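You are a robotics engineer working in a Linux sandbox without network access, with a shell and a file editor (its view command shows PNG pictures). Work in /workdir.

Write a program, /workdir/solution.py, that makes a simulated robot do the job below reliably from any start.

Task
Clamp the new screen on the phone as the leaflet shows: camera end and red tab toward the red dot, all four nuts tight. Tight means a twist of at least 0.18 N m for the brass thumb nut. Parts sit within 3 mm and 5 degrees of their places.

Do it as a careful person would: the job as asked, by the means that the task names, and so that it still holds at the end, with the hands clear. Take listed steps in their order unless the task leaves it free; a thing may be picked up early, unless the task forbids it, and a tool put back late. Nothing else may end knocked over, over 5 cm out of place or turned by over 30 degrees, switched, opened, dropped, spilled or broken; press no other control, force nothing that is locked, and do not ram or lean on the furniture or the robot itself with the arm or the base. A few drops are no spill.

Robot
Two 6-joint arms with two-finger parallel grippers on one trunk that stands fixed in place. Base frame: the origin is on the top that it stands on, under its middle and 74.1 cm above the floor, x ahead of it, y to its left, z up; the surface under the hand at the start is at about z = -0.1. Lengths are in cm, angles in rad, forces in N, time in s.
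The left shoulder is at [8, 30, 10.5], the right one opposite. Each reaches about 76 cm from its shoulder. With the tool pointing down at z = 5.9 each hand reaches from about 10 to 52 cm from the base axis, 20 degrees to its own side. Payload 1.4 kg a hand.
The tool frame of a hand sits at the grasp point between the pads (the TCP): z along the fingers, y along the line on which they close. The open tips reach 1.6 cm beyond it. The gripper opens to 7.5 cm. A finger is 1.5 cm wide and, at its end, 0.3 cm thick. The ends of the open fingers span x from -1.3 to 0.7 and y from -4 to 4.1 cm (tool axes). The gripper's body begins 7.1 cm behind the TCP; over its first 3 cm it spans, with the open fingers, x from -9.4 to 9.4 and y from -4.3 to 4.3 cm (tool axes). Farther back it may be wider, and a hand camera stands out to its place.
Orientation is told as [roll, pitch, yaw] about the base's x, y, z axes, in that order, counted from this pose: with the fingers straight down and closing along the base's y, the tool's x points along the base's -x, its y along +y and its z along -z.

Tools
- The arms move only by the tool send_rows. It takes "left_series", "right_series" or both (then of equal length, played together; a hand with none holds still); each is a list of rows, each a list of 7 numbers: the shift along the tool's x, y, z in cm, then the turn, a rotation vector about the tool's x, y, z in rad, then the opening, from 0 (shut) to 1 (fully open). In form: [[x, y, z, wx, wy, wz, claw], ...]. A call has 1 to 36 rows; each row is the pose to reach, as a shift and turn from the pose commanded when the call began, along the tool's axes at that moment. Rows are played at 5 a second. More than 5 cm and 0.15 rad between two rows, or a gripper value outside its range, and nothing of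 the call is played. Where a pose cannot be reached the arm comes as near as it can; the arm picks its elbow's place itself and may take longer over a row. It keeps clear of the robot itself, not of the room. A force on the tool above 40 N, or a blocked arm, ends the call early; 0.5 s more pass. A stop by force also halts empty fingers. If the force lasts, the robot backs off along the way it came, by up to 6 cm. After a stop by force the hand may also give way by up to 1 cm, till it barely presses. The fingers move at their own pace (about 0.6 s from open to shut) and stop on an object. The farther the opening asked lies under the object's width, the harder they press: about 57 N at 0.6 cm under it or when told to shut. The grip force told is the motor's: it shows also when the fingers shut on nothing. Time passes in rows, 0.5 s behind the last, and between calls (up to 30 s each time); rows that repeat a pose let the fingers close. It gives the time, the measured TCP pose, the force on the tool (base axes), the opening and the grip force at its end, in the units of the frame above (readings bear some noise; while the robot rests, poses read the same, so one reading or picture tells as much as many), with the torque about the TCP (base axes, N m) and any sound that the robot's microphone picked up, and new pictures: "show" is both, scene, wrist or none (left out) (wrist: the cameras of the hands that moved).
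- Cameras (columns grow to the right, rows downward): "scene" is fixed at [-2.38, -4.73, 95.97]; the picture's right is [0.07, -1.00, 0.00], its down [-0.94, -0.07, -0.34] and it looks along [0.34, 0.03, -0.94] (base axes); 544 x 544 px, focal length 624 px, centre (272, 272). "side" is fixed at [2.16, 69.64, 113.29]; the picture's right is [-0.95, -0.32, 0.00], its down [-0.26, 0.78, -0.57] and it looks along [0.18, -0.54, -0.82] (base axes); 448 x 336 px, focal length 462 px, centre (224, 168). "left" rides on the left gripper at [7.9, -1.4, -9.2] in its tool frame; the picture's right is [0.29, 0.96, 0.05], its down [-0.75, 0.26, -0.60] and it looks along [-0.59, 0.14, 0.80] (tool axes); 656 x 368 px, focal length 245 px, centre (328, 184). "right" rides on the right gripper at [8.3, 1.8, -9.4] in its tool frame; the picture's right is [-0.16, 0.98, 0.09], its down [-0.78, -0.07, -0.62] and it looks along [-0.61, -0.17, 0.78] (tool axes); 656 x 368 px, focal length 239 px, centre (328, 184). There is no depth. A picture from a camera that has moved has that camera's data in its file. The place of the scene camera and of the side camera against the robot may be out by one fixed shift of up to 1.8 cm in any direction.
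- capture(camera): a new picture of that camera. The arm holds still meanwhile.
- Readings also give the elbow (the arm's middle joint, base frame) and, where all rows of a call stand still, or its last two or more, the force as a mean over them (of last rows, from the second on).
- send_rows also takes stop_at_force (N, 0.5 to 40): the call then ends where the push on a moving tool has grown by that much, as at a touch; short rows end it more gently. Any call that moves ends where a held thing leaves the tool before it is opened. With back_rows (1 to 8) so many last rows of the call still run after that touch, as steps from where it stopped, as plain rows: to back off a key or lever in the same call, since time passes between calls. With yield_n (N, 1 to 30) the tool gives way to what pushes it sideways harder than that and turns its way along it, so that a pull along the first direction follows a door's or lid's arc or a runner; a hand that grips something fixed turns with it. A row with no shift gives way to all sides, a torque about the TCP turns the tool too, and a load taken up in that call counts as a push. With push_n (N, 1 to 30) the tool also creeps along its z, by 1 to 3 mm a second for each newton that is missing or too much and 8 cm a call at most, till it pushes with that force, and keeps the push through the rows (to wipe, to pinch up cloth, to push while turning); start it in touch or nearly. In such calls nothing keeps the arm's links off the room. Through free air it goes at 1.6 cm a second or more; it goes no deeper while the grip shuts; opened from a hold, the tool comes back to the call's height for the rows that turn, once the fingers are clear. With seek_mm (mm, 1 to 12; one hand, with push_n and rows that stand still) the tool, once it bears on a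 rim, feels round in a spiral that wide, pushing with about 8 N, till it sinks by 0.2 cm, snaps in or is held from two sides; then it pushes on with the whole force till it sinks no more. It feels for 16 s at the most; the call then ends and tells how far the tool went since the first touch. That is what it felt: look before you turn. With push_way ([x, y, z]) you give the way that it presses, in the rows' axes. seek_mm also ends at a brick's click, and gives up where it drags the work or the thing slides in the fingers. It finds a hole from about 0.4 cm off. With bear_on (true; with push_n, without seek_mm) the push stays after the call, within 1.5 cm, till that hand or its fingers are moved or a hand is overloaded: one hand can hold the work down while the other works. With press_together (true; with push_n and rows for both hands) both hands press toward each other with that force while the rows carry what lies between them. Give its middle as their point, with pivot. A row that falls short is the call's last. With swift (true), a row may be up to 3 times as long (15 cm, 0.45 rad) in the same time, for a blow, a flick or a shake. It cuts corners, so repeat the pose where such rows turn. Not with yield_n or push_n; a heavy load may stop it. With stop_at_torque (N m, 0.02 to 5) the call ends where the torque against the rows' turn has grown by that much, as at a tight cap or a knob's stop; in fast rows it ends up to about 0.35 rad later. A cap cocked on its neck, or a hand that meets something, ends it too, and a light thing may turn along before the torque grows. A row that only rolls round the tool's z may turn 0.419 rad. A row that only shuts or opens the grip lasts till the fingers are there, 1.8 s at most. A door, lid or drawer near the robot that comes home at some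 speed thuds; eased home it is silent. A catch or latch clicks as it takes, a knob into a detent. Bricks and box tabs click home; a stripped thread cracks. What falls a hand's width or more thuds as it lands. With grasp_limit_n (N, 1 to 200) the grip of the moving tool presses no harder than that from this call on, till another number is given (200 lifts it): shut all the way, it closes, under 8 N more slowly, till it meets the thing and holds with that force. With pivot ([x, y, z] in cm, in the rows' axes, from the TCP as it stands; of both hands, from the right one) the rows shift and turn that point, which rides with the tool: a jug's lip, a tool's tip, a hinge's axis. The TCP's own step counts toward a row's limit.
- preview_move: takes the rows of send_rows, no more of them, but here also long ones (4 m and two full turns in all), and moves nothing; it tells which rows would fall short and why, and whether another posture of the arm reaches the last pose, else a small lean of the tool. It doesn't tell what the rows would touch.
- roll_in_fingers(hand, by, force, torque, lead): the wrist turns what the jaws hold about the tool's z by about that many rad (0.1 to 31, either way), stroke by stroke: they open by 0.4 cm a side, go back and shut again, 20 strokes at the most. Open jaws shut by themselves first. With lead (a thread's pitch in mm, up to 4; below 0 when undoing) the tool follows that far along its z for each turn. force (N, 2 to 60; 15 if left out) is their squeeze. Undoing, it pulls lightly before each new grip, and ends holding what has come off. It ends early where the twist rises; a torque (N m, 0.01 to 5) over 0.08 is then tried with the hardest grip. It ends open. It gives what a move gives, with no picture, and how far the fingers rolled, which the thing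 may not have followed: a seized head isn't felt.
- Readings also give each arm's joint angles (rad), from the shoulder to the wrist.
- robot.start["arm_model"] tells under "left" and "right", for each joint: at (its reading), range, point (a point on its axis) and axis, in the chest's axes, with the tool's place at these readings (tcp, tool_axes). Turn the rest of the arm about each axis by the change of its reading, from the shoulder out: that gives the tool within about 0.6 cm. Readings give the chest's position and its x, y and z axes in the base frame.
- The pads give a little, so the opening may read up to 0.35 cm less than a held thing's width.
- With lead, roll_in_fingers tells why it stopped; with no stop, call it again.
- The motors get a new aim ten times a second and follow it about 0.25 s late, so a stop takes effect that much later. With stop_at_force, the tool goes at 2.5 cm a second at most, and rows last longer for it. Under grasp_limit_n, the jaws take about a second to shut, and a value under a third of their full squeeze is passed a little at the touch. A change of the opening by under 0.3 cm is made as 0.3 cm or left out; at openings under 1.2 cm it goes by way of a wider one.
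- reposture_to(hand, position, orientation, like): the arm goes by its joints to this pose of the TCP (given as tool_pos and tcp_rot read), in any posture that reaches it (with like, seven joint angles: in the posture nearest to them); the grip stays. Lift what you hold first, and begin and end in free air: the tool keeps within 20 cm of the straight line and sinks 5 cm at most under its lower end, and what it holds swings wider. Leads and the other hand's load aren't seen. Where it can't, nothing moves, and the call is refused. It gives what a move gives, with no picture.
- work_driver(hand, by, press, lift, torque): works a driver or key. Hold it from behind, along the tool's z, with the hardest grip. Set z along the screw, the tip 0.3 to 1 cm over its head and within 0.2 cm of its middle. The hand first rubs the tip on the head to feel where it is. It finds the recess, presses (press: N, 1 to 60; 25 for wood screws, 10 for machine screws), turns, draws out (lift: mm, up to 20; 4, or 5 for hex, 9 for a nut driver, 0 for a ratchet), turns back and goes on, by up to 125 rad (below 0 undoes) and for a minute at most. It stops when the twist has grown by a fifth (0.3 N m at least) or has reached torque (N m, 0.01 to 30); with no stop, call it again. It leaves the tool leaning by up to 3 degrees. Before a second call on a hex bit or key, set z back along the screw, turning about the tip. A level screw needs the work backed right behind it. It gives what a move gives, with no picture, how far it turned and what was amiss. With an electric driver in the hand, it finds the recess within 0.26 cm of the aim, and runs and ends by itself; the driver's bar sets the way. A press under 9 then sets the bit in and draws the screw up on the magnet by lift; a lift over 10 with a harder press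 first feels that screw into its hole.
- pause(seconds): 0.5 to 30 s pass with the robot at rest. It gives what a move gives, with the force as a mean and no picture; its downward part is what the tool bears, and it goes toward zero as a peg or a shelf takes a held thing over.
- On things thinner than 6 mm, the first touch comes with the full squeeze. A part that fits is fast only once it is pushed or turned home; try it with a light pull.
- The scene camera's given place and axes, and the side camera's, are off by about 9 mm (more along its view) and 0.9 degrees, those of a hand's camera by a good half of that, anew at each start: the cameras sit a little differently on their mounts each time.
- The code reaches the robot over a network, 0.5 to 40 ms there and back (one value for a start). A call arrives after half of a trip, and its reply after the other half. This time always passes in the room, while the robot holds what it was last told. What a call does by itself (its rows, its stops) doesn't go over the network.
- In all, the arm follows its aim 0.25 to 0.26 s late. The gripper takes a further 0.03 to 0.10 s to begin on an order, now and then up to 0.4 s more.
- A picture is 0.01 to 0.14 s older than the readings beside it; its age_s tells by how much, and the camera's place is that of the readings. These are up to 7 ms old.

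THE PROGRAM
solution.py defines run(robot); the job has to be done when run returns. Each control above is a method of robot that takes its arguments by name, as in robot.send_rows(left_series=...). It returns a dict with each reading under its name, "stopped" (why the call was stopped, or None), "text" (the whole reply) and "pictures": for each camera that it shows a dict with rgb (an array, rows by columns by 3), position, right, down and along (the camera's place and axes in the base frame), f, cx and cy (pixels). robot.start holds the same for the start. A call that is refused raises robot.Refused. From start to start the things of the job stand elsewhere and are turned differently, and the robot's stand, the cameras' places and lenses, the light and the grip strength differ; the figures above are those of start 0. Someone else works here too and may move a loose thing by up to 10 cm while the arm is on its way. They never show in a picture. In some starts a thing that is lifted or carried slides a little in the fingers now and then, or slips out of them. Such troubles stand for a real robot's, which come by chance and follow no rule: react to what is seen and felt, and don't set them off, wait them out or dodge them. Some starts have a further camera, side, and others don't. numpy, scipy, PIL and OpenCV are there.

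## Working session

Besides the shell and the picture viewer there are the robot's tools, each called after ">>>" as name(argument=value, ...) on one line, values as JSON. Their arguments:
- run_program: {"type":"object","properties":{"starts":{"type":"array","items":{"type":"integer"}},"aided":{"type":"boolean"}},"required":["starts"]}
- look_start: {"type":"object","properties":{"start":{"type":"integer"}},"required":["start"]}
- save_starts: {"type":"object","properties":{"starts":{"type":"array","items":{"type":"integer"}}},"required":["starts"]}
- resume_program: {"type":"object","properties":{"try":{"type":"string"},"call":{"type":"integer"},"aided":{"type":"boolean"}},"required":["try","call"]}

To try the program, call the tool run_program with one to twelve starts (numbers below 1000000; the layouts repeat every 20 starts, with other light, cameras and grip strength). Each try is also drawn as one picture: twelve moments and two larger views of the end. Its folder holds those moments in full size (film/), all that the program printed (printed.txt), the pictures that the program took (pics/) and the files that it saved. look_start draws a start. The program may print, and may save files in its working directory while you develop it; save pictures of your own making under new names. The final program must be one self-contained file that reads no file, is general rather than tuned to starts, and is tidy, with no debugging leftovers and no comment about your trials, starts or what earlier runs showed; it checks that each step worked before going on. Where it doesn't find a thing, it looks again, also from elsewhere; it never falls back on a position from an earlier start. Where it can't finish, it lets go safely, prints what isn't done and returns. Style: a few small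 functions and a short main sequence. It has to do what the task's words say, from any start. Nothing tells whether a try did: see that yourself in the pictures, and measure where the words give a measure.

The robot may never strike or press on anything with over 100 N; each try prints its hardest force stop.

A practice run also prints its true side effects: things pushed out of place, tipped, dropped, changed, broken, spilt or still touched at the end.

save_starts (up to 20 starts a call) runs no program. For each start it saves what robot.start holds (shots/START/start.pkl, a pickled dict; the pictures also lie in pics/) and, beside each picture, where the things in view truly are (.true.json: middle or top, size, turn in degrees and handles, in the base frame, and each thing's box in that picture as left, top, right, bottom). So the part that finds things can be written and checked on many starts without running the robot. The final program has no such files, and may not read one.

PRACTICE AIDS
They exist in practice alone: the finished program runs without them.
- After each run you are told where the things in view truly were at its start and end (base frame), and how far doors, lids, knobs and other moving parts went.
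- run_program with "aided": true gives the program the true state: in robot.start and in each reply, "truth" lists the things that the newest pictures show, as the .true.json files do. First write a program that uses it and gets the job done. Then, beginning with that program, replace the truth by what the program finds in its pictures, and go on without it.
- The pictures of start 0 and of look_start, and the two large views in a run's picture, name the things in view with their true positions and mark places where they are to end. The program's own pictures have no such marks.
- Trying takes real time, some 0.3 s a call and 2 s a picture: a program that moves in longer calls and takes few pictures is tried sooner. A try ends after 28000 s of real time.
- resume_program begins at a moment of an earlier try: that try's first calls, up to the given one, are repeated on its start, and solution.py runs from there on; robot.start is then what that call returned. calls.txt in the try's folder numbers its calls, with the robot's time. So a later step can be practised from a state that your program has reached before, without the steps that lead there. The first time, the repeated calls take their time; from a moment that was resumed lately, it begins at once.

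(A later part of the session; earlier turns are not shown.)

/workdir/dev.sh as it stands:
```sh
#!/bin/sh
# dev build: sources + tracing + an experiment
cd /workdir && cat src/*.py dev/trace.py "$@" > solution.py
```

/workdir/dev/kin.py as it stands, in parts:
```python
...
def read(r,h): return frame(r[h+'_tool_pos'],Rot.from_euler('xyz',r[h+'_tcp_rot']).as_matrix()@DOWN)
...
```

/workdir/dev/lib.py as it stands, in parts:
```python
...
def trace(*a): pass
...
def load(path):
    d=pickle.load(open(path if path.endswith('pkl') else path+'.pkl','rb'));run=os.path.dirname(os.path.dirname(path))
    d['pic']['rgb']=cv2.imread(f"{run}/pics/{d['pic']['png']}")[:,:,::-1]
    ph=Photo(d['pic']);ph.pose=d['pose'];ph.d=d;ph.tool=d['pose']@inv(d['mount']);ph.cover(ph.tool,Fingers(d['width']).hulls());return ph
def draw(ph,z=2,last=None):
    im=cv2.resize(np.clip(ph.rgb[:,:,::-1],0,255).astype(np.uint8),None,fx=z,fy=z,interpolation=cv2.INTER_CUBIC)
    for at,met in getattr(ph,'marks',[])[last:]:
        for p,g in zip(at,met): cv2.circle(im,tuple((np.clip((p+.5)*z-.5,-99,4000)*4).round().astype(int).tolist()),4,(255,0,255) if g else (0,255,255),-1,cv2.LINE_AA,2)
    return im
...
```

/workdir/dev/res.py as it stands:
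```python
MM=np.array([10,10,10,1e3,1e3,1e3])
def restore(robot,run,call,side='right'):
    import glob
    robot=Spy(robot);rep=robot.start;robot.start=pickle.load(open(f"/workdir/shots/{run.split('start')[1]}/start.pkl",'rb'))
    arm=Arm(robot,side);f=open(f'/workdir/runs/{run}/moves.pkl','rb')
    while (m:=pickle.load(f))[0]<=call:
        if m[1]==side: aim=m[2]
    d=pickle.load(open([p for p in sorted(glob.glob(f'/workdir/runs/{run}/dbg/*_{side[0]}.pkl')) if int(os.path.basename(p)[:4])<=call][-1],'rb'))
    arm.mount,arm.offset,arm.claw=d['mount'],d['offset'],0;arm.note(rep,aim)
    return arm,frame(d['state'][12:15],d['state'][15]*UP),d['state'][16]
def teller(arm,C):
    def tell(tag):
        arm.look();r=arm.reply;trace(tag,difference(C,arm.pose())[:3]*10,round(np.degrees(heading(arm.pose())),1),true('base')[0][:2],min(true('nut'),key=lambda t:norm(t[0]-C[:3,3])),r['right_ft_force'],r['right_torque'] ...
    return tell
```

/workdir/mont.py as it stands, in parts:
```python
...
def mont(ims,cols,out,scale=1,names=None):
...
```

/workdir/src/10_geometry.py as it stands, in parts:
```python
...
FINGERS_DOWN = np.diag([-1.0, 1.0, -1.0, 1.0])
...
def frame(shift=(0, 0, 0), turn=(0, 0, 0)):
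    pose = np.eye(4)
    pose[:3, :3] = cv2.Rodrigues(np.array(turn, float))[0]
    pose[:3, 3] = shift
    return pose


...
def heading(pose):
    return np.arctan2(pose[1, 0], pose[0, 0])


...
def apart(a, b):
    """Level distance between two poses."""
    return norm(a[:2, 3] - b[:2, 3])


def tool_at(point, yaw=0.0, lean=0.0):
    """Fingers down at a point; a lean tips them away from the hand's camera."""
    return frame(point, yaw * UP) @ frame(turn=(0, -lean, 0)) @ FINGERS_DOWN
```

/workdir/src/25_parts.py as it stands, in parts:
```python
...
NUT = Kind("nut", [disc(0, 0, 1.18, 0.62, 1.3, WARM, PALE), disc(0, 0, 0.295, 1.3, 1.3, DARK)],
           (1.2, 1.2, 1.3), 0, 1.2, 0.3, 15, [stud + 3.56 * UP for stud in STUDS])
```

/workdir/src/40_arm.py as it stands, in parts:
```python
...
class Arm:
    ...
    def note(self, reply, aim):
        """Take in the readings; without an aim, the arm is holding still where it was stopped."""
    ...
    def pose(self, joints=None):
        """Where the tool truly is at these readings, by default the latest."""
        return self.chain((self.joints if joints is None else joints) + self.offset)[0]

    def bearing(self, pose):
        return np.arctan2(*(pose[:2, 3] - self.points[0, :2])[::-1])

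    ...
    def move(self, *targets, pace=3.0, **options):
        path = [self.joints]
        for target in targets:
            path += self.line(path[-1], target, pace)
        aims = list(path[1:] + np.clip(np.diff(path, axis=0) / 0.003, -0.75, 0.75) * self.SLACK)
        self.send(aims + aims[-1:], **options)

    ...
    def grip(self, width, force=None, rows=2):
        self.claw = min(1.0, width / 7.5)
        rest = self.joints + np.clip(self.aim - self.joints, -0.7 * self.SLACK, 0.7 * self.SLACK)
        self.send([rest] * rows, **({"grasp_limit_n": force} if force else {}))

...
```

```bash
cd /workdir && d=$(ls -d runs/* | tail -1); echo $d; grep -v '  mv' $d/trace.txt | cut -c1-190
```

```text
runs/018_start0
[2 442s] go [-1.59  3.76 16.71] -15.0 ([24.8, 5.1, 2.5], -131.0) ([25.0, -1.2, 5.1], -15.0, 0) [-0.1, 2.2, 0.7] -0.06 [-14.   2.] 2.21 41.9  
[4 444s] T [-0.43  3.62 16.57] -36.4 ([24.8, 5.1, 2.5], -131.0) ([25.0, -1.2, 5.1], -37.0, 0) [1.3, -3.5, 0.5] 0.12 [21. 40.] 2.21 41.9  
[6 447s] T [ 1.52  4.36 16.51] -60.3 ([24.8, 5.1, 2.5], -131.0) ([25.0, -1.2, 5.1], -61.0, 0) [-1.6, -6.4, 0.5] 0.09 [22. 35.] 2.21 41.9  
[8 448s] T [ 2.05  4.52 16.52] -65.2 ([24.8, 5.1, 2.5], -131.0) ([25.0, -1.2, 5.1], -65.0, 0) [-2.1, -6.2, -0.1] 0.13 [16. 29.] 2.21 42.0  
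[10 449s] T [ 2.33  4.28 16.5 ] -69.3 ([24.8, 5.1, 2.5], -131.0) ([25.0, -1.2, 5.1], -70.0, 0) [-3.0, -5.8, -0.2] 0.18 [16. 35.] 2.21 42.1  
[12 450s] T [ 2.83  3.97 16.66] -73.4 ([24.8, 5.1, 2.5], -131.0) ([25.0, -1.2, 5.1], -74.0, 0) [-2.8, -6.6, 0.2] 0.23 [13. 42.] 2.21 41.8  
[14 451s] T [ 3.    3.84 16.59] -77.5 ([24.8, 5.1, 2.5], -131.0) ([25.0, -1.2, 5.1], -78.0, 0) [-1.5, -5.3, -0.5] 0.23 [19. 51.] 2.21 41.8  
[16 452s] T [ 3.37  3.71 16.73] -81.9 ([24.8, 5.1, 2.5], -131.0) ([25.0, -1.2, 5.1], -82.0, 0) [-2.1, -6.3, 0.2] 0.25 [16. 53.] 2.21 42.2  
[18 453s] T [ 3.46  3.42 16.42] -86.2 ([24.8, 5.1, 2.5], -131.0) ([25.0, -1.2, 5.1], -86.0, 0) [-3.2, -6.9, 0.2] 0.34 [20. 56.] 2.21 42.2  
[20 454s] T [ 3.46  2.76 16.38] -91.1 ([24.8, 5.1, 2.5], -131.0) ([25.0, -1.2, 5.1], -87.0, 0) [-2.0, -5.3, -0.1] 0.23 [14. 50.] 2.21 42.0  
[22 456s] T [ 3.02  2.29 16.33] -95.9 ([24.8, 5.1, 2.5], -131.0) ([25.0, -1.2, 5.1], -88.0, 0) [-2.5, -5.7, 0.1] 0.24 [16. 45.] 2.18 40.7  
[24 457s] T [ 2.52  1.46 16.37] -101.4 ([24.8, 5.1, 2.5], -131.0) ([25.0, -1.2, 5.1], -88.0, 0) [-4.5, -5.2, 0.7] 0.12 [12. 33.] 2.14 38.5  
[26 458s] T [ 3.13  1.76 16.36] -106.6 ([24.8, 5.1, 2.5], -131.0) ([25.0, -1.2, 5.1], -88.0, 0) [-3.2, -4.8, 0.0] 0.02 [17. 24.] 2.11 35.9  
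[28 459s] T [ 3.16  1.63 16.26] -109.6 ([24.8, 5.1, 2.5], -131.0) ([25.0, -1.2, 5.1], -88.0, 0) [-1.8, -3.7, -0.6] 0.18 [18. 47.] 2.07 34.7  
[30 460s] T [ 3.71  1.62 16.11] -113.2 ([24.8, 5.1, 2.5], -131.0) ([25.0, -1.2, 5.1], -89.0, 0) [-2.0, -5.8, -0.2] 0.4 [17. 63.] 2.07 34.5  
[32 461s] T [ 3.71  1.4  16.17] -117.5 ([24.8, 5.1, 2.5], -131.0) ([25.0, -1.2, 5.1], -93.0, 0) [-3.4, -5.4, -0.3] 0.45 [17. 67.] 2.07 34.0  
[34 462s] T [ 3.91  1.17 16.12] -121.6 ([24.8, 5.1, 2.5], -131.0) ([25.0, -1.2, 5.1], -96.0, 0) [-2.6, -4.8, 0.0] 0.47 [17. 74.] 2.07 34.5  
[36 464s] T [ 4.18  1.14 16.07] -125.8 ([24.8, 5.1, 2.5], -131.0) ([25.0, -1.2, 5.1], -100.0, 0) [-4.2, -4.9, 0.4] 0.52 [17. 79.] 2.07 35.3  
[38 465s] T [ 4.78  0.89 16.11] -130.1 ([24.8, 5.1, 2.5], -131.0) ([25.0, -1.2, 5.1], -103.0, 0) [-3.7, -5.5, -0.4] 0.54 [14. 84.] 2.11 35.8  
[40 466s] T [ 5.23  0.52 16.04] -134.6 ([24.8, 5.1, 2.5], -131.0) ([25.0, -1.2, 5.1], -104.0, 0) [-3.4, -4.2, 0.8] 0.53 [11. 84.] 2.14 37.2  
[42 467s] T [ 5.72  0.21 16.29] -139.2 ([24.8, 5.1, 2.5], -131.0) ([25.0, -1.2, 5.1], -105.0, 0) [-1.5, -1.6, 0.4] 0.59 [ 7. 83.] 2.18 39.3  
[44 468s] T [ 6.39 -0.12 16.21] -143.2 ([24.8, 5.1, 2.5], -131.0) ([25.0, -1.2, 5.1], -106.0, 0) [-1.7, -2.1, 0.2] 0.62 [ 2. 93.] 2.18 40.4  
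[46 469s] T [ 6.87 -0.79 16.33] -148.6 ([24.8, 5.1, 2.5], -131.0) ([25.0, -1.2, 5.1], -108.0, 0) [-1.4, -0.6, 0.2] 0.52 [-4. 79.] 2.21 41.7  
```

```bash
cd /workdir && cat > dev/e11.py <<'E'
def run(robot):
    arm,B,s=restore(robot,'017_start0',360)
    C=min((B@frame(p*s) for p in NUT.seats),key=lambda Q:apart(Q,arm.pose()));tell=teller(arm,C)
    y=heading(arm.pose()@FINGERS_DOWN);z=arm.pose()[2,3];T=lambda a:tool_at([*C[:2,3],z],y-a)
    for f,t in ((25,.15),(25,.15),(25,.25),(50,.25),(50,.35),(50,.5),(100,.8),(100,2),(100,2)):
        arm.grip(0,f,5)
        try: arm.move(T(3.6),stop_at_torque=t)
        except Trouble as e: trace(e)
        tell(f'{f} {t}');arm.grip(3.6,None,3);arm.move(T(0))
E
./dev.sh dev/res.py dev/e11.py
```

```text
(no output)
```

>>> resume_program(try="017_start0", call=360, aided=true)

```text
start 0: the program ran to its end; ended at 546 s after 45 calls; force stops 0; side effects: sp plate is still touched; picture: runs/019_start0/film.png
truly, at the start (base frame, cm): press base middle [24.8, 5.1, 2.5], turned -131.0 degrees; screenless phone middle [24.7, 23.9, 1.7], turned -179.0 degrees; red-tabbed screen middle [22.8, 32.3, 1.5], turned -166.0 degrees; orange press pad middle [42.3, 21.8, 0.3], turned -59.0 degrees; press plate middle [43.1, 4.3, 1.3], turned -94.0 degrees; white stop sleeve middle [19.5, -18.3, 1.1], turned 99.0 degrees; white stop sleeve middle [36.3, -24.1, 1.1], turned 125.0 degrees; white stop sleeve middle [27.9, -14.1, 1.1], turned -25.0 degrees; white stop sleeve middle [49.7, -13.3, 1.1], turned 177.0 degrees; brass thumb nut middle [36.5, -11.2, 0.5], turned 141.0 degrees; brass thumb nut middle [44.7, -13.9, 0.5], turned 37.0 degrees; brass thumb nut middle [61.8, -15.3, 0.5], turned 41.0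 degrees; brass thumb nut middle [44.7, -9.6, 0.5], turned 28.0 degrees; screen press leaflet middle [60.7, 11.3, 12.9], turned -77.0 degrees; lamp lens middle [35.3, 64.7, 0.4], turned -79.0 degrees
truly, at the end (base frame, cm): press base middle [24.6, 4.8, 2.5], turned -115.0 degrees; screenless phone middle [24.7, 23.9, 1.7], turned -179.0 degrees; red-tabbed screen middle [22.8, 32.3, 1.5], turned -166.0 degrees; orange press pad middle [42.3, 21.8, 0.3], turned -59.0 degrees; press plate middle [24.5, 4.8, 5.0], turned -115.0 degrees; white stop sleeve middle [26.5, -1.2, 2.3], turned -93.0 degrees; white stop sleeve middle [30.4, 7.3, 2.3], turned 80.0 degrees; brass thumb nut middle [26.5, -1.2, 5.0], turned 89.0 degrees; brass thumb nut middle [44.7, -13.9, 0.5], turned 37.0 degrees; brass thumb nut middle [61.8, -15.3, 0.5], turned 41.0 degrees; brass thumb nut middle [44.7, -9.6, 0.5], turned 28.0 degrees; screen press leaflet middle [60.7, 11.3, 12.9], turned -77.0 degrees; charge gauge middle [20.6, 48.8, 1.2], turned -78.0 degrees; torch block middle [24.4, 52.5, 0.6], turned -156.0 degrees; corner guard middle [16.4, 49.5, 0.9], turned -50.0 degrees; red fuse middle [19.6, 53.9, 1.2], turned -78.0 degrees
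```

```bash
cd /workdir && d=$(ls -d runs/* | tail -1); echo $d; grep -v '  mv' $d/trace.txt | cut -c1-250
```

```text
runs/019_start0
[2 448s] the right arm was stopped (stopped in row 16 (right hand): the torque grew by the amount asked; the commanded pose is now the measured one)
[3 448s] 25 0.15 [ 3.44  0.61 16.27] -110.1 ([24.8, 5.1, 2.5], -131.0) ([25.0, -1.2, 5.1], -87.0, 0) [-0.8, 0.6, -0.4] -0.25 [0. 0.] 2.11 21.0  
[7 456s] the right arm was stopped (stopped in row 5 (right hand): the torque grew by the amount asked; the commanded pose is now the measured one)
[8 456s] 25 0.15 [-1.31  6.72 16.05] -29.2 ([24.8, 5.1, 2.5], -131.0) ([25.0, -1.2, 5.1], -96.0, 0) [-1.1, 2.0, -0.6] -0.11 [0. 0.] 2.07 21.7  
[12 465s] the right arm was stopped (stopped in row 12 (right hand): the torque grew by the amount asked; the commanded pose is now the measured one)
[13 465s] 25 0.25 [ 2.55  3.63 16.07] -72.4 ([24.8, 5.1, 2.5], -131.0) ([25.0, -1.2, 5.1], -137.0, 0) [1.2, 4.7, 3.7] -0.1 [0. 0.] 2.11 22.6  
[17 472s] the right arm was stopped (stopped in row 4 (right hand): the torque grew by the amount asked; the commanded pose is now the measured one)
[18 472s] 50 0.25 [-1.98  7.19 15.86] -24.6 ([24.8, 5.1, 2.5], -131.0) ([25.0, -1.2, 5.1], -135.0, 0) [-0.3, 1.4, 1.5] -0.1 [0. 0.] 2.07 40.2  
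[22 480s] the right arm was stopped (stopped in row 12 (right hand): the torque grew by the amount asked; the commanded pose is now the measured one)
[23 480s] 50 0.35 [ 2.87  3.96 16.05] -74.8 ([24.8, 5.1, 2.5], -131.0) ([25.0, -1.2, 5.1], 177.0, 0) [-0.7, 0.4, -1.1] 0.0 [0. 0.] 2.07 42.4  
[27 493s] the right arm was stopped (stopped in row 22 (right hand): the torque grew by the amount asked; the commanded pose is now the measured one)
[28 493s] 50 0.5 [ 6.96 -1.25 14.9 ] -148.3 ([24.8, 5.1, 2.5], -131.0) ([25.0, -1.2, 5.0], 61.0, 0) [-1.1, 0.4, -1.0] 0.08 [0. 0.] 2.11 43.2  
[33 508s] 100 0.8 [ 6.06 16.58 15.58] 140.4 ([24.8, 5.0, 2.5], -131.0) ([24.9, -1.2, 5.1], 64.0, 0) [5.3, -0.3, 2.9] 0.06 [-17.  57.] 0.0 43.2  
[38 523s] 100 2 [-13.49   6.32  14.45] 140.3 ([24.8, 5.0, 2.5], -131.0) ([24.9, -1.2, 5.1], 64.0, 0) [2.8, 3.9, 1.1] 0.03 [-31.  45.] 0.0 44.2  
[43 538s] 100 2 [-21.72  -8.47  16.59] 141.1 ([24.6, 4.8, 2.5], -115.0) ([26.5, -1.2, 5.1], 86.0, 0) [4.0, 6.4, 0.4] 0.1 [-32.  35.] 0.0 43.2  
```

```bash
cd /workdir && grep -iE 'sound|crack|click' runs/019_start0/trace.txt | cut -c1-300 | head -5; cat > dev/e11.py <<'E'
def run(robot):
    arm,B,s=restore(robot,'017_start0',360)
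    C=min((B@frame(p*s) for p in NUT.seats),key=lambda Q:apart(Q,arm.pose()))@frame([.15,.1,0]);tell=teller(arm,C)
    y=heading(arm.pose()@FINGERS_DOWN);z=arm.pose()[2,3]+.1;T=lambda a:tool_at([*C[:2,3],z],y-a)
    for k in range(2):
        arm.grip(0,50,5)
        for a in np.arange(.8 if k==0 else .2,3.7,.2):
            arm.move(T(a));tell('');trace('  mv',arm.reply['text'][-200:].replace('\n','|'),list(arm.reply))
        arm.grip(3.6,None,3);arm.move(T(0))
E
./dev.sh dev/res.py dev/e11.py
```

```text
(no output)
```

>>> resume_program(try="017_start0", call=360, aided=true)

```text
start 0: the program crashed; ended at 484 s after 49 calls; force stops 0; side effects: the hand isn't clear of sp base; picture: runs/020_start0/film.png
truly, at the start (base frame, cm): press base middle [24.8, 5.1, 2.5], turned -131.0 degrees; screenless phone middle [24.7, 23.9, 1.7], turned -179.0 degrees; red-tabbed screen middle [22.8, 32.3, 1.5], turned -166.0 degrees; orange press pad middle [42.3, 21.8, 0.3], turned -59.0 degrees; press plate middle [43.1, 4.3, 1.3], turned -94.0 degrees; white stop sleeve middle [19.5, -18.3, 1.1], turned 99.0 degrees; white stop sleeve middle [36.3, -24.1, 1.1], turned 125.0 degrees; white stop sleeve middle [27.9, -14.1, 1.1], turned -25.0 degrees; white stop sleeve middle [49.7, -13.3, 1.1], turned 177.0 degrees; brass thumb nut middle [36.5, -11.2, 0.5], turned 141.0 degrees; brass thumb nut middle [44.7, -13.9, 0.5], turned 37.0 degrees; brass thumb nut middle [61.8, -15.3, 0.5], turned 41.0 degrees; brass thumb nut middle [44.7, -9.6, 0.5], turned 28.0 degrees; screen press leaflet middle [60.7, 11.3, 12.9], turned -77.0 degrees; lamp lens middle [35.3, 64.7, 0.4], turned -79.0 degrees
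truly, at the end (base frame, cm): press base middle [24.8, 5.0, 2.5], turned -131.0 degrees; screenless phone middle [24.7, 23.9, 1.7], turned -179.0 degrees; red-tabbed screen middle [22.8, 32.3, 1.5], turned -166.0 degrees; orange press pad middle [42.3, 21.8, 0.3], turned -59.0 degrees; press plate middle [24.7, 5.0, 5.0], turned -131.0 degrees; brass thumb nut middle [25.0, -1.3, 5.1], turned -121.0 degrees; brass thumb nut middle [44.7, -13.9, 0.5], turned 37.0 degrees; brass thumb nut middle [61.8, -15.3, 0.5], turned 41.0 degrees; brass thumb nut middle [44.7, -9.6, 0.5], turned 28.0 degrees; screen press leaflet middle [60.7, 11.3, 12.9], turned -77.0 degrees; charge gauge middle [20.6, 48.8, 1.2], turned -78.0 degrees; torch block middle [24.4, 52.5, 0.6], turned -156.0 degrees; corner guard middle [16.4, 49.5, 0.9], turned -50.0 degrees; red fuse middle [19.6, 53.9, 1.2], turned -78.0 degrees; lamp lens middle [35.3, 64.7, 0.4], turned -79.0 degrees; corner guard middle [8.4, 47.3, 0.9], turned -50.0 degrees
Traceback (most recent call last):
  File "solution.py", line 599, in run
    arm.move(T(a));tell('');trace('  mv',arm.reply['text'][-200:].replace('\n','|'),list(arm.reply))
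    ~~~~~~~~^^^^^^
  File "solution.py", line 428, in move
    self.send(aims + aims[-1:], **options)
    ~~~~~~~~~^^^^^^^^^^^^^^^^^^^^^^^^^^^^^
  File "solution.py", line 408, in send
    raise Trouble(f"the {self.side} arm was stopped ({stopped})")
<run_path>.Trouble: the right arm was stopped (stopped in row 4 (right hand): the held thing left the tool; the commanded pose is now the measured one)
```

```bash
cd /workdir && d=$(ls -d runs/* | tail -1); echo $d; grep -v '  mv' $d/trace.txt | sed -E 's/\(\[24.8, 5.1, 2.5\], -131.0\)//; s/\[25.0, -1.2, //' | cut -c1-150; tail -2 $d/trace.txt | cut -c1-700; grep 'text' $d/trace.txt | tail -1
```

```text
runs/020_start0
[3 445s]  [ 0.41  3.21 16.75] -59.4  (5.1], -60.0, 0) [0.1, -3.4, -0.3] 0.06 [16. 36.] 2.21 43.8  
[5 446s]  [ 1.3   3.23 16.64] -70.3  (5.1], -71.0, 0) [-1.3, -4.4, -0.3] 0.15 [19. 43.] 2.21 43.5  
[7 447s]  [ 1.85  2.59 16.28] -81.0  (5.1], -81.0, 0) [-1.8, -4.0, -0.5] 0.27 [19. 54.] 2.21 43.6  
[9 449s]  [ 2.15  1.92 16.28] -91.9  (5.1], -89.0, 0) [-1.8, -4.2, -0.2] 0.32 [15. 60.] 2.21 43.3  
[11 450s]  [ 1.58  0.6  16.2 ] -105.3  (5.1], -89.0, 0) [-2.4, -4.0, 0.3] 0.11 [13. 31.] 2.14 39.7  
[13 451s]  [ 2.85  0.94 16.1 ] -114.5  (5.1], -91.0, 0) [-2.6, -4.3, 0.0] 0.4 [ 3. 65.] 2.07 42.1  
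[15 453s]  [ 3.28  0.52 16.06] -125.1  (5.1], -100.0, 0) [-3.1, -3.2, 0.0] 0.56 [ 1. 78.] 2.07 43.2  
[17 454s]  [ 3.26 -0.03 16.11] -135.2  (5.1], -109.0, 0) [-0.9, 0.0, -0.4] 0.71 [-19.  98.] 2.07 42.9  
[19 455s]  [ 4.68 -1.13 16.24] -146.7  (5.1], -112.0, 0) [1.6, 3.2, -0.1] 0.66 [-30.  97.] 2.18 47.9  
[21 457s]  [ 5.77 -2.8  15.99] -159.2  (5.1], -115.0, 0) [1.9, 4.7, 1.4] 0.53 [-26.  78.] 2.21 50.6  
[23 458s]  [ 7.26 -5.59 16.12] -172.2  (5.1], -116.0, 0) [0.9, 4.9, 0.4] 0.26 [-33.  52.] 2.18 47.9  
[25 459s]  [ 5.81 -6.72 15.98] 176.3  (5.1], -116.0, 0) [1.1, 4.8, 1.5] 0.3 [-35.  53.] 2.07 42.5  
[27 461s]  [ 4.18 -6.89 15.68] 167.3  (5.1], -117.0, 0) [1.2, 4.8, 0.8] 0.65 [-32.  90.] 2.14 45.5  
[29 462s]  [ 2.37 -7.57 15.25] 155.0  (5.1], -117.0, 0) [0.2, 3.9, 0.5] 0.4 [-33.  75.] 2.21 49.8  
[31 463s]  [ 0.75 -9.53 15.58] 142.3  (5.1], -118.0, 0) [0.8, 4.7, 0.0] 0.23 [-34.  53.] 2.18 47.9  
[36 473s]  [-2.06  1.03 16.56] -22.5  (5.1], -118.0, 0) [-0.4, -4.8, 0.6] 0.55 [15. 78.] 2.18 47.2  
[38 475s]  [-0.95 -0.14 16.64] -35.2  (5.1], -118.0, 0) [-1.4, -3.5, -0.4] 0.26 [12. 55.] 2.18 47.0  
[40 476s]  [-1.09 -1.9  16.44] -47.8  (5.1], -118.0, 0) [-2.1, -3.1, -0.4] 0.01 [19. 30.] 2.07 40.9  
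[42 477s]  [-1.71 -2.53 16.45] -55.3  (5.1], -119.0, 0) [-3.0, -3.3, -0.7] 0.65 [23. 93.] 2.07 39.7  
[44 479s]  [-2.38 -3.88 16.5 ] -67.0  (5.1], -120.0, 0) [-3.5, -3.6, -1.7] 0.57 [15. 90.] 2.18 45.2  
[46 480s]  [-5.67 -5.49 16.52] -81.7  (5.1], -120.0, 0) [-2.5, -4.1, -0.1] 0.08 [19. 34.] 2.07 41.5  
[48 482s]  [-8.2  -5.97 16.44] -92.5  (5.1], -121.0, 0) [-2.9, -3.9, -0.1] 0.3 [14. 44.] 2.01 44.3  
[48 482s]   mv right_elbow: [11.99, -18.71, 34.61]|right joints allow a turn about the tool's z of: [2.618, -1.571]|chest position: [0.01, -0.02, 10.5]|chest axes: [[1.0, 0.0, 0.0], [0.0, 1.0, 0.0], [0.0, 0.0, 1.0]] ['stopped', 'text', 't', 'left_tool_pos', 'left_tcp_rot', 'left_ft_force', 'left_torque', 'left_gripper_width', 'left_grasp_force', 'left_joint angles', 'left_elbow', 'right_tool_pos', 'right_tcp_rot', 'right_ft_force', 'right_torque', 'right_gripper_width', 'right_grasp_force', 'right_joint angles', 'right_elbow', "right joints allow a turn about the tool's z of", 'chest position', 'chest axes', 'truth', 'pictures']
[49 484s]   mv r [25.07  0.01  6.44] lag [0 0 0 0 0 0] F [-0.3, -0.4, 0.1] w 0.0 23.3 [('stopped', 'stopped in row 4 (right hand): the held thing left the tool; the commanded pose is now the measured one'), ('stopped in row 4 (right hand)', 'the held thing left the tool; the commanded pose is now the measured one')]
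[48 482s]   mv right_elbow: [11.99, -18.71, 34.61]|right joints allow a turn about the tool's z of: [2.618, -1.571]|chest position: [0.01, -0.02, 10.5]|chest axes: [[1.0, 0.0, 0.0], [0.0, 1.0, 0.0], [0.0, 0.0, 1.0]] ['stopped', 'text', 't', 'left_tool_pos', 'left_tcp_rot', 'left_ft_force', 'left_torque', 'left_gripper_width', 'left_grasp_force', 'left_joint angles', 'left_elbow', 'right_tool_pos', 'right_tcp_rot', 'right_ft_force', 'right_torque', 'right_gripper_width', 'right_grasp_force', 'right_joint angles', 'right_elbow', "right joints allow a turn about the tool's z of", 'chest position', 'chest axes', 'truth', 'pictures']
```

```bash
cd /workdir && cat > dev/e11.py <<'E'
def run(robot):
    arm,B,s=restore(robot,'017_start0',360)
    C=min((B@frame(p*s) for p in NUT.seats),key=lambda Q:apart(Q,arm.pose()));tell=teller(arm,C)
    y=heading(arm.pose()@FINGERS_DOWN);z=arm.pose()[2,3];T=lambda a:tool_at([*C[:2,3],z],y-a)
    for f,t in ((25,.15),(25,.15),(25,.25)):
        arm.grip(0,f,5)
        try: arm.move(T(3.6),stop_at_torque=t)
        except Trouble as e: trace(e)
        tell(f'{f} {t}');arm.grip(3.6,None,3);arm.move(T(0))
    C=C@frame([.15,.1,0]);tell=teller(arm,C);tell('open');arm.grip(0,50,5);tell('shut')
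    for a in np.arange(.1,1.9,.1):
        arm.move(T(a));tell('')
    trace([t for t in arm.robot.truth if 'nut' in t['name']][0])
E
./dev.sh dev/res.py dev/e11.py
```

```text
(no output)
```

>>> resume_program(try="017_start0", call=360, aided=true)

```text
start 0: the program ran to its end; ended at 500 s after 54 calls; force stops 0; side effects: sp nut is still touched; picture: runs/021_start0/film.png
truly, at the start (base frame, cm): press base middle [24.8, 5.1, 2.5], turned -131.0 degrees; screenless phone middle [24.7, 23.9, 1.7], turned -179.0 degrees; red-tabbed screen middle [22.8, 32.3, 1.5], turned -166.0 degrees; orange press pad middle [42.3, 21.8, 0.3], turned -59.0 degrees; press plate middle [43.1, 4.3, 1.3], turned -94.0 degrees; white stop sleeve middle [19.5, -18.3, 1.1], turned 99.0 degrees; white stop sleeve middle [36.3, -24.1, 1.1], turned 125.0 degrees; white stop sleeve middle [27.9, -14.1, 1.1], turned -25.0 degrees; white stop sleeve middle [49.7, -13.3, 1.1], turned 177.0 degrees; brass thumb nut middle [36.5, -11.2, 0.5], turned 141.0 degrees; brass thumb nut middle [44.7, -13.9, 0.5], turned 37.0 degrees; brass thumb nut middle [61.8, -15.3, 0.5], turned 41.0 degrees; brass thumb nut middle [44.7, -9.6, 0.5], turned 28.0 degrees; screen press leaflet middle [60.7, 11.3, 12.9], turned -77.0 degrees; lamp lens middle [35.3, 64.7, 0.4], turned -79.0 degrees
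truly, at the end (base frame, cm): press base middle [24.8, 5.1, 2.5], turned -131.0 degrees; screenless phone middle [24.7, 23.9, 1.7], turned -179.0 degrees; red-tabbed screen middle [22.8, 32.3, 1.5], turned -166.0 degrees; orange press pad middle [42.3, 21.8, 0.3], turned -59.0 degrees; press plate middle [24.7, 5.1, 5.0], turned -131.0 degrees; brass thumb nut middle [25.0, -1.2, 5.1], turned -123.0 degrees; brass thumb nut middle [44.7, -13.9, 0.5], turned 37.0 degrees; brass thumb nut middle [61.8, -15.3, 0.5], turned 41.0 degrees; brass thumb nut middle [44.7, -9.6, 0.5], turned 28.0 degrees; screen press leaflet middle [60.7, 11.3, 12.9], turned -77.0 degrees; charge gauge middle [20.6, 48.8, 1.2], turned -78.0 degrees; torch block middle [24.4, 52.5, 0.6], turned -156.0 degrees; green button middle [29.6, 56.0, 0.3], turned -120.0 degrees; corner guard middle [16.4, 49.5, 0.9], turned -50.0 degrees; lamp lens middle [35.3, 64.7, 0.4], turned -79.0 degrees; corner guard middle [8.4, 47.3, 0.9], turned -50.0 degrees
```

```bash
cd /workdir && d=$(ls -d runs/* | tail -1); echo $d; grep -v '  mv' $d/trace.txt | sed -E 's/\(\[24.8, 5.1, 2.5\], -131.0\)//; s/\[25.0, -1.2, //' | cut -c1-450
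```

```text
runs/021_start0
[2 448s] the right arm was stopped (stopped in row 16 (right hand): the torque grew by the amount asked; the commanded pose is now the measured one)
[3 448s] 25 0.15 [ 3.43  0.38 16.34] -111.7  (5.1], -89.0, 0) [-0.3, 1.4, 0.0] -0.29 [0. 0.] 2.11 21.5  
[7 459s] the right arm was stopped (stopped in row 11 (right hand): the torque grew by the amount asked; the commanded pose is now the measured one)
[8 459s] 25 0.15 [ 4.43 13.29 16.43] -60.9  (5.1], -123.0, 0) [0.0, 3.4, 3.3] -0.1 [0. 0.] 2.07 22.1  
[13 471s] 25 0.25 [ 6.79 17.13 14.42] 142.7  (5.1], -123.0, 0) [5.4, -2.1, 2.6] 0.03 [-23.  99.] 0.0 0.1  
[16 478s] open [-35.85  -0.35  25.37] -13.2  (5.1], -123.0, 0) [4.6, 5.8, 2.3] -0.09 [-3. 47.] 3.57 0.0  
[18 480s] shut [-30.09   0.59  20.43] -11.5  (5.1], -123.0, 0) [0.9, 1.8, 0.6] -0.06 [-2. 38.] 0.0 42.3  
[20 481s]  [-19.6    0.54  19.13] -16.6  (5.1], -123.0, 0) [1.1, -2.0, -1.7] 0.03 [36. 95.] 0.0 42.8  
[22 482s]  [-19.21   0.98  18.88] -22.6  (5.1], -123.0, 0) [0.1, -2.9, -2.2] 0.03 [34. 91.] 0.0 41.8  
[24 483s]  [-18.54   1.42  19.06] -28.4  (5.1], -123.0, 0) [1.9, -3.7, -2.1] 0.08 [38. 89.] 0.0 42.2  
[26 484s]  [-17.64   1.64  19.12] -34.0  (5.1], -123.0, 0) [1.7, -3.7, -0.9] 0.05 [39. 90.] 0.0 42.1  
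[28 485s]  [-16.78   1.91  19.17] -39.9  (5.1], -123.0, 0) [1.0, -3.5, -1.2] 0.07 [35. 83.] 0.0 43.0  
[30 486s]  [-16.49   2.4   19.08] -45.1  (5.1], -123.0, 0) [1.1, -3.3, -0.6] 0.02 [40. 90.] 0.0 42.3  
[32 488s]  [-15.88   3.5   18.96] -51.2  (5.1], -123.0, 0) [-0.3, -3.4, -1.2] 0.04 [34. 84.] 0.0 42.7  
[34 489s]  [-15.35   4.43  18.71] -56.4  (5.1], -123.0, 0) [0.9, -2.9, -1.2] 0.02 [35. 93.] 0.0 41.4  
[36 490s]  [-15.54   3.95  18.7 ] -62.0  (5.1], -123.0, 0) [0.5, -2.7, -1.3] 0.09 [34. 93.] 0.0 43.0  
[38 491s]  [-15.62   4.45  18.78] -67.9  (5.1], -123.0, 0) [-0.9, -2.6, -1.0] 0.05 [39. 90.] 0.0 42.2  
[40 492s]  [-15.72   5.34  18.69] -73.8  (5.1], -123.0, 0) [-0.2, -3.3, -0.9] 0.09 [35. 88.] 0.0 42.4  
[42 493s]  [-15.7    4.82  18.59] -79.5  (5.1], -123.0, 0) [1.0, -4.0, -1.8] 0.07 [36. 88.] 0.0 42.6  
[44 494s]  [-15.71   5.89  18.74] -85.3  (5.1], -123.0, 0) [-0.9, -2.8, -0.7] 0.05 [31. 88.] 0.0 42.7  
[46 495s]  [-15.9    6.81  18.62] -91.1  (5.1], -123.0, 0) [-0.4, -3.8, -0.4] 0.07 [38. 89.] 0.0 42.8  
[48 496s]  [-15.69   6.6   18.6 ] -96.8  (5.1], -123.0, 0) [0.4, -2.5, 0.2] 0.08 [34. 88.] 0.0 42.4  
[50 498s]  [-15.25   5.82  18.42] -102.6  (5.1], -123.0, 0) [-0.4, -4.6, -0.9] 0.08 [31. 83.] 0.0 42.5  
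[52 499s]  [-15.     8.37  18.49] -108.4  (5.1], -123.0, 0) [0.0, -2.2, -0.7] 0.09 [29. 87.] 0.0 42.4  
[54 500s]  [-14.68   9.27  18.51] -114.3  (5.1], -123.0, 0) [-1.6, -4.4, -1.2] 0.08 [31. 85.] 0.0 42.6  
[54 500s] {'name': 'brass thumb nut', 'centre': 5.1], 'size': [2.3, 2.3, 1.2], 'yaw': -123.0, 'tilt': 0, 'foot_top_z': [4.5, 5.7]}
```

```bash
cd /workdir && grep -il 'thud' runs/*/trace.txt runs/*/printed.txt; grep -ih 'thud' runs/*/trace.txt | head -2 | cut -c1-400; sed -n '1,2p;372,375p' runs/019_start0/calls.txt; wc -l runs/019_start0/calls.txt; grep '  mv' runs/019_start0/trace.txt | head -24 | cut -c1-120
```

```text
1 0.1 s capture
2 3.2 s send_rows
372 464.6 s send_rows
373 464.6 s capture
374 465.9 s send_rows
375 468.6 s send_rows
405 runs/019_start0/calls.txt
[1 442s]   mv r [24.85 -1.63  6.31] lag [ -1 -14   8  -2  -9   2] F [1.2, 1.8, 0.5] w 2.24 20.4 
[2 448s]   mv r [24.28 -1.81  6.27] lag [0 0 0 0 0 0] F [-0.8, 0.6, -0.4] w 2.11 21.0 [('stopped', 'stopped in row 16 (r
[4 449s]   mv r [24.42 -1.85  6.26] lag [-1  0  0  0  0 43] F [0.5, 0.0, 0.9] w 3.6 0.1 
[5 453s]   mv r [25.05 -1.85  6.25] lag [  5 -18   6 -13 -22  38] F [2.5, 4.4, 0.9] w 3.6 0.0 
[6 454s]   mv r [25.17 -1.71  6.25] lag [  9 -14   6  -9  -8  47] F [1.0, 2.3, 0.0] w 2.18 20.8 
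[7 456s]   mv r [25.05 -1.86  6.25] lag [0 0 0 0 0 0] F [-1.1, 2.0, -0.6] w 2.07 21.7 [('stopped', 'stopped in row 5 (ri
[9 458s]   mv r [24.81 -2.4   6.31] lag [  1   2   0 -26   0   9] F [1.3, 0.4, 2.1] w 3.6 0.1 
[10 459s]   mv r [24.82 -2.    6.26] lag [ 15 -17   6 -19 -26   2] F [2.9, 3.8, 1.5] w 3.6 0.0 
[11 460s]   mv r [24.96 -1.61  6.24] lag [  7 -13   3   8  -6  19] F [1.1, 2.7, 1.9] w 2.21 21.6 
[12 465s]   mv r [24.57 -1.94  6.25] lag [0 0 0 0 0 0] F [1.2, 4.7, 3.7] w 2.11 22.6 [('stopped', 'stopped in row 12 (ri
[14 466s]   mv r [24.23 -2.18  6.29] lag [ -4   2  -3 -18   9  34] F [0.4, 4.4, 3.8] w 3.6 0.1 
[15 469s]   mv r [25.01 -1.93  6.24] lag [  9 -13   2 -12 -15  40] F [1.7, 3.5, 1.6] w 3.6 0.0 
[16 470s]   mv r [25.18 -1.72  6.25] lag [  9 -10  -3   2  -9  33] F [2.5, 4.3, 0.9] w 2.18 44.8 
[17 472s]   mv r [25.13 -1.84  6.23] lag [0 0 0 0 0 0] F [-0.3, 1.4, 1.5] w 2.07 40.2 [('stopped', 'stopped in row 4 (ri
[19 473s]   mv r [25.14 -1.83  6.23] lag [1 0 0 0 1 4] F [-0.2, 1.5, -0.3] w 3.57 0.1 
[20 474s]   mv r [24.88 -1.48  6.24] lag [ 12 -25  16   6 -22  -3] F [3.0, 3.1, 0.7] w 3.57 0.0 
[21 476s]   mv r [24.84 -1.6   6.22] lag [  7 -10   3   6  -9   8] F [1.4, 2.7, 1.0] w 2.14 44.7 
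[22 480s]   mv r [24.57 -1.99  6.25] lag [0 0 0 0 0 0] F [-0.7, 0.4, -1.1] w 2.07 42.4 [('stopped', 'stopped in row 12 (
[24 482s]   mv r [24.61 -2.04  6.25] lag [ 1  0  0 -2  0  6] F [-0.1, 1.1, 0.9] w 3.6 0.1 
[25 484s]   mv r [24.89 -1.86  6.21] lag [  9 -24  16 -21 -13   2] F [2.2, 5.3, 1.3] w 3.57 0.1 
[26 486s]   mv r [25.03 -1.7   6.25] lag [  8 -12   7   0  -9  10] F [1.2, 3.7, 0.4] w 2.14 45.2 
[27 493s]   mv r [23.91 -1.95  6.13] lag [0 0 0 0 0 0] F [-1.1, 0.4, -1.0] w 2.11 43.2 [('stopped', 'stopped in row 22 (
[29 494s]   mv r [24.08 -2.34  6.14] lag [  2   0   0  -9 -17   8] F [-0.2, -1.0, 0.2] w 3.6 0.1 
[30 500s]   mv r [26.3  -3.14  6.18] lag [ 23 -33   9 -24 -86 -29] F [7.0, 2.5, 0.3] w 3.6 0.1 
```

```bash
cd /workdir && cat > dev/e11.py <<'E'
def run(robot):
    arm,B,s=restore(robot,'017_start0',360);arm.note(arm.reply,None)
    C=min((B@frame(p*s) for p in NUT.seats),key=lambda Q:apart(Q,arm.pose()))@frame([.15,.1,0]);tell=teller(arm,C)
    y=np.radians(165-360*0)+np.pi*0;y=arm.bearing(C)+1.9;z=6.4;T=lambda a:tool_at([*C[:2,3],z],y-a)
    arm.grip(4.2,None,3);tell('open');r=arm.reply
    r=arm.robot.reposture_to(hand='right',position=r['right_tool_pos'],orientation=r['right_tcp_rot'],like=r['right_joint angles']);trace(r['t'],r['text'][:150],r['text'][-200:]);aim=arm.joints+arm.FLEX*(arm.aim-arm.joints);arm.note(r,aim);tell('sync')
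    arm.move(T(0));tell('open');arm.grip(0,50,5);tell('shut')
    for a in np.arange(.15,1.9,.15):
        arm.move(T(a));tell('')
E
./dev.sh dev/res.py dev/e11.py
```

```text
(no output)
```

>>> resume_program(try="019_start0", call=388, aided=true)

```text
start 0: the program ran to its end; ended at 516 s after 32 calls; force stops 0; side effects: sp nut is still touched; picture: runs/022_start0/film.png
truly, at the start (base frame, cm): press base middle [24.8, 5.1, 2.5], turned -131.0 degrees; screenless phone middle [24.7, 23.9, 1.7], turned -179.0 degrees; red-tabbed screen middle [22.8, 32.3, 1.5], turned -166.0 degrees; orange press pad middle [42.3, 21.8, 0.3], turned -59.0 degrees; press plate middle [43.1, 4.3, 1.3], turned -94.0 degrees; white stop sleeve middle [19.5, -18.3, 1.1], turned 99.0 degrees; white stop sleeve middle [36.3, -24.1, 1.1], turned 125.0 degrees; white stop sleeve middle [27.9, -14.1, 1.1], turned -25.0 degrees; white stop sleeve middle [49.7, -13.3, 1.1], turned 177.0 degrees; brass thumb nut middle [36.5, -11.2, 0.5], turned 141.0 degrees; brass thumb nut middle [44.7, -13.9, 0.5], turned 37.0 degrees; brass thumb nut middle [61.8, -15.3, 0.5], turned 41.0 degrees; brass thumb nut middle [44.7, -9.6, 0.5], turned 28.0 degrees; screen press leaflet middle [60.7, 11.3, 12.9], turned -77.0 degrees; lamp lens middle [35.3, 64.7, 0.4], turned -79.0 degrees
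truly, at the end (base frame, cm): press base middle [24.8, 5.1, 2.5], turned -131.0 degrees; screenless phone middle [24.7, 23.9, 1.7], turned -179.0 degrees; red-tabbed screen middle [22.8, 32.3, 1.5], turned -166.0 degrees; orange press pad middle [42.3, 21.8, 0.3], turned -59.0 degrees; press plate middle [24.8, 5.1, 5.0], turned -131.0 degrees; brass thumb nut middle [25.0, -1.2, 5.1], turned 66.0 degrees; brass thumb nut middle [44.7, -13.9, 0.5], turned 37.0 degrees; brass thumb nut middle [61.8, -15.3, 0.5], turned 41.0 degrees; brass thumb nut middle [44.7, -9.6, 0.5], turned 28.0 degrees; screen press leaflet middle [60.7, 11.3, 12.9], turned -77.0 degrees; lamp lens middle [35.3, 64.7, 0.4], turned -79.0 degrees
```

```bash
cd /workdir && d=$(ls -d runs/* | tail -1); echo $d; grep -v '  mv' $d/trace.txt | sed -E 's/\(\[24.8, 5.1, 2.5\], -131.0\)//; s/\[25.0, -1.2, //' | cut -c1-250;  grep '  mv' $d/trace.txt | head -3
```

```text
runs/022_start0
[2 494s] open [ 8.01  3.61 15.44] -148.0  (5.0], 64.0, 0) [-0.1, -1.0, -1.5] -0.02 [ 0. 11.] 4.22 0.1  
[3 494s] 495.2 t: 495.2
left_tool_pos: [39.88, 30.16, 11.22]
left_tcp_rot: [0.007, 0.002, -0.025]
left_ft_force: [0.5, -0.8, -0.3]
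left_torque: [0.04, -0.01, 0.01]
l ght_joint angles: [0.967, 0.442, 0.0, 1.525, 1.168, 1.587, 0.361]
right_elbow: [13.5, -19.08, 34.41]
chest position: [0.01, -0.02, 10.5]
chest axes: [[1.0, 0.0, 0.0], [0.0, 1.0, 0.0], [0.0, 0.0, 1.0]]
[4 494s] sync [ 8.12  3.23 15.34] -148.0  (5.0], 65.0, 0) [1.0, 0.7, 0.1] 0.02 [-0.  0.] 4.22 0.0  
[6 500s] open [ 1.72 24.63 16.75] -17.9  (5.0], 66.0, 0) [5.9, 1.5, 0.1] -0.23 [-39. -52.] 4.18 0.0  
[8 502s] shut [-10.15  22.09  18.35] -17.2  (5.1], 66.0, 0) [3.0, 1.6, 0.9] 0.0 [-10.   8.] 0.0 43.8  
[10 503s]  [-7.86 18.53 22.43] -23.5  (5.1], 66.0, 0) [2.3, -6.3, -0.8] 0.06 [16. 19.] 0.0 43.5  
[12 504s]  [-6.15 18.14 23.53] -31.2  (5.1], 66.0, 0) [3.0, -5.5, 0.0] 0.05 [27. 32.] 0.0 43.6  
[14 505s]  [-4.42 18.22 23.77] -39.6  (5.1], 66.0, 0) [2.4, -6.7, -0.1] 0.11 [20. 33.] 0.0 43.6  
[16 506s]  [-2.96 18.32 24.08] -48.3  (5.1], 66.0, 0) [2.8, -7.2, 0.8] 0.04 [23. 27.] 0.0 43.9  
[18 508s]  [-1.32 18.58 24.36] -56.3  (5.1], 66.0, 0) [0.7, -7.5, 1.0] 0.07 [19. 33.] 0.0 43.1  
[20 509s]  [ 0.22 18.38 24.48] -65.1  (5.1], 66.0, 0) [0.1, -5.3, 1.9] 0.05 [19. 32.] 0.0 44.0  
[22 510s]  [ 1.38 17.49 24.73] -73.4  (5.1], 66.0, 0) [0.6, -6.3, 1.4] 0.06 [31. 34.] 0.0 43.7  
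[24 511s]  [ 2.91 15.61 24.29] -82.0  (5.1], 66.0, 0) [-1.7, -6.2, 0.6] 0.07 [35. 29.] 0.0 43.9  
[26 512s]  [ 4.17 15.22 24.48] -90.6  (5.1], 66.0, 0) [-0.7, -6.6, 0.8] 0.03 [31. 29.] 0.0 43.8  
[28 513s]  [ 5.19 14.5  24.35] -99.2  (5.1], 66.0, 0) [-2.2, -6.9, 0.4] 0.06 [31. 27.] 0.0 43.8  
[30 514s]  [ 6.07 13.94 24.01] -107.5  (5.1], 66.0, 0) [-2.7, -7.4, 1.7] 0.05 [29. 34.] 0.0 43.4  
[32 516s]  [ 6.92 13.16 23.73] -116.1  (5.1], 66.0, 0) [-1.6, -5.7, 1.3] 0.06 [30. 32.] 0.0 43.5  
[1 494s]   mv r [24.18 -2.53  6.19] lag [  4   0   1 -14 -22  11] F [-0.1, -1.0, -1.5] w 4.22 0.1 
[5 500s]   mv r [26.17 -3.45  6.32] lag [ 19 -39  18 -38 -90 -52] F [5.9, 1.5, 0.1] w 4.18 0.0 
[7 502s]   mv r [26.77 -2.4   6.48] lag [  6 -10   8  39 -14   8] F [3.0, 1.6, 0.9] w 0.0 43.8 
```

```bash
cd /workdir && sed -i 's/z=6.4;/z=6.55;/; s/    arm.move(T(0));tell/    arm.move(raised(arm.pose(),3),raised(T(0),3),T(0));tell/; s/arm.grip(4.2/arm.grip(3.6/' dev/e11.py && ./dev.sh dev/res.py dev/e11.py
```

```text
(no output)
```

>>> resume_program(try="019_start0", call=388, aided=true)

```text
start 0: the program ran to its end; ended at 516 s after 32 calls; force stops 0; side effects: sp nut is still touched; picture: runs/023_start0/film.png
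truly, at the start (base frame, cm): press base middle [24.8, 5.1, 2.5], turned -131.0 degrees; screenless phone middle [24.7, 23.9, 1.7], turned -179.0 degrees; red-tabbed screen middle [22.8, 32.3, 1.5], turned -166.0 degrees; orange press pad middle [42.3, 21.8, 0.3], turned -59.0 degrees; press plate middle [43.1, 4.3, 1.3], turned -94.0 degrees; white stop sleeve middle [19.5, -18.3, 1.1], turned 99.0 degrees; white stop sleeve middle [36.3, -24.1, 1.1], turned 125.0 degrees; white stop sleeve middle [27.9, -14.1, 1.1], turned -25.0 degrees; white stop sleeve middle [49.7, -13.3, 1.1], turned 177.0 degrees; brass thumb nut middle [36.5, -11.2, 0.5], turned 141.0 degrees; brass thumb nut middle [44.7, -13.9, 0.5], turned 37.0 degrees; brass thumb nut middle [61.8, -15.3, 0.5], turned 41.0 degrees; brass thumb nut middle [44.7, -9.6, 0.5], turned 28.0 degrees; screen press leaflet middle [60.7, 11.3, 12.9], turned -77.0 degrees; lamp lens middle [35.3, 64.7, 0.4], turned -79.0 degrees
truly, at the end (base frame, cm): press base middle [24.8, 5.1, 2.5], turned -131.0 degrees; screenless phone middle [24.7, 23.9, 1.7], turned -179.0 degrees; red-tabbed screen middle [22.8, 32.3, 1.5], turned -166.0 degrees; orange press pad middle [42.3, 21.8, 0.3], turned -59.0 degrees; press plate middle [24.8, 5.1, 5.0], turned -131.0 degrees; brass thumb nut middle [25.0, -1.2, 5.1], turned 64.0 degrees; brass thumb nut middle [44.7, -13.9, 0.5], turned 37.0 degrees; brass thumb nut middle [61.8, -15.3, 0.5], turned 41.0 degrees; brass thumb nut middle [44.7, -9.6, 0.5], turned 28.0 degrees; screen press leaflet middle [60.7, 11.3, 12.9], turned -77.0 degrees; charge gauge middle [20.6, 48.8, 1.2], turned -78.0 degrees; torch block middle [24.4, 52.5, 0.6], turned -156.0 degrees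; corner guard middle [16.4, 49.5, 0.9], turned -50.0 degrees; lamp lens middle [35.3, 64.7, 0.4], turned -79.0 degrees; corner guard middle [8.4, 47.3, 0.9], turned -50.0 degrees; corner guard middle [6.6, 55.0, 0.9], turned -92.0 degrees
```

```bash
cd /workdir && d=$(ls -d runs/* | tail -1); echo $d; grep -v '  mv' $d/trace.txt | grep '^\[' | sed -E 's/\(\[24.8, 5.1, 2.5\], -131.0\)//; s/\[25.0, -1.2, //' | cut -c1-150; python3 - <<'E'
exec(open('/workdir/dev/lib.py').read())
ims=[]
for r,n in (('022',2),('022',6),('023',6),('020',17)):
    ph=load(f'runs/{r}_start0/dbg/{n:04d}_r');ph.rgb=255*(ph.rgb/255)**.7;ims.append(draw(ph,2)[150:650,300:1050])
mont(ims,2,'v/a.png')
E
```

```text
runs/023_start0
[2 494s] open [ 7.14  1.95 15.21] -148.0  (5.0], 64.0, 0) [-1.2, -0.3, 0.6] -0.09 [1. 9.] 3.6 0.0  
[3 494s] 495.2 t: 495.2
[4 494s] sync [ 7.46  1.1  15.27] -147.9  (5.0], 64.0, 0) [-0.7, -0.3, 0.9] 0.0 [-0.  1.] 3.6 0.0  
[6 501s] open [ 6.56  2.67 27.87] -15.2  (5.1], 64.0, 0) [-1.0, 0.8, 11.1] -0.04 [ 26. -17.] 3.6 0.0  
[8 502s] shut [ 1.34  0.26 27.78] -14.8  (5.1], 64.0, 0) [0.3, 0.8, 0.1] 0.03 [16. -3.] 0.0 26.0  
[10 504s]  [ 1.92  0.59 27.75] -22.0  (5.1], 64.0, 0) [-3.5, -4.2, 3.9] 0.08 [37. 23.] 0.0 26.4  
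[12 505s]  [ 1.    0.62 27.88] -30.6  (5.1], 64.0, 0) [-2.5, -4.4, 4.8] 0.07 [44. 21.] 0.0 26.0  
[14 506s]  [ 1.01  1.35 27.78] -39.0  (5.1], 64.0, 0) [-1.5, -4.5, 3.8] 0.05 [40. 25.] 0.0 26.2  
[16 507s]  [ 2.02  1.4  27.73] -47.6  (5.1], 64.0, 0) [-2.2, -4.1, 4.4] 0.07 [36. 23.] 0.0 26.5  
[18 508s]  [ 2.85  1.22 27.78] -56.1  (5.1], 64.0, 0) [-2.8, -3.1, 4.8] 0.1 [32. 24.] 0.0 26.3  
[20 509s]  [ 3.72  1.32 27.69] -64.8  (5.1], 64.0, 0) [-3.5, -4.3, 3.2] 0.08 [33. 21.] 0.0 26.1  
[22 510s]  [ 4.25  0.65 27.76] -73.4  (5.1], 64.0, 0) [-3.1, -4.5, 2.6] 0.01 [40. 19.] 0.0 26.6  
[24 512s]  [ 4.97  0.36 27.51] -81.6  (5.1], 64.0, 0) [-2.8, -4.3, 2.3] 0.07 [44. 25.] 0.0 26.3  
[26 513s]  [ 5.73 -0.29 27.41] -90.6  (5.1], 64.0, 0) [-3.9, -4.9, 3.1] 0.08 [39. 19.] 0.0 26.0  
[28 514s]  [ 6.24 -1.08 27.57] -99.2  (5.1], 64.0, 0) [-3.0, -5.5, 2.4] 0.06 [42. 18.] 0.0 25.6  
[30 515s]  [ 6.72 -1.54 27.49] -107.6  (5.1], 64.0, 0) [-3.5, -4.1, 2.6] 0.08 [34. 20.] 0.0 26.1  
[32 516s]  [ 6.95 -2.28 27.35] -116.2  (5.1], 64.0, 0) [-4.6, -5.5, 4.0] 0.07 [38. 19.] 0.0 26.4  
```

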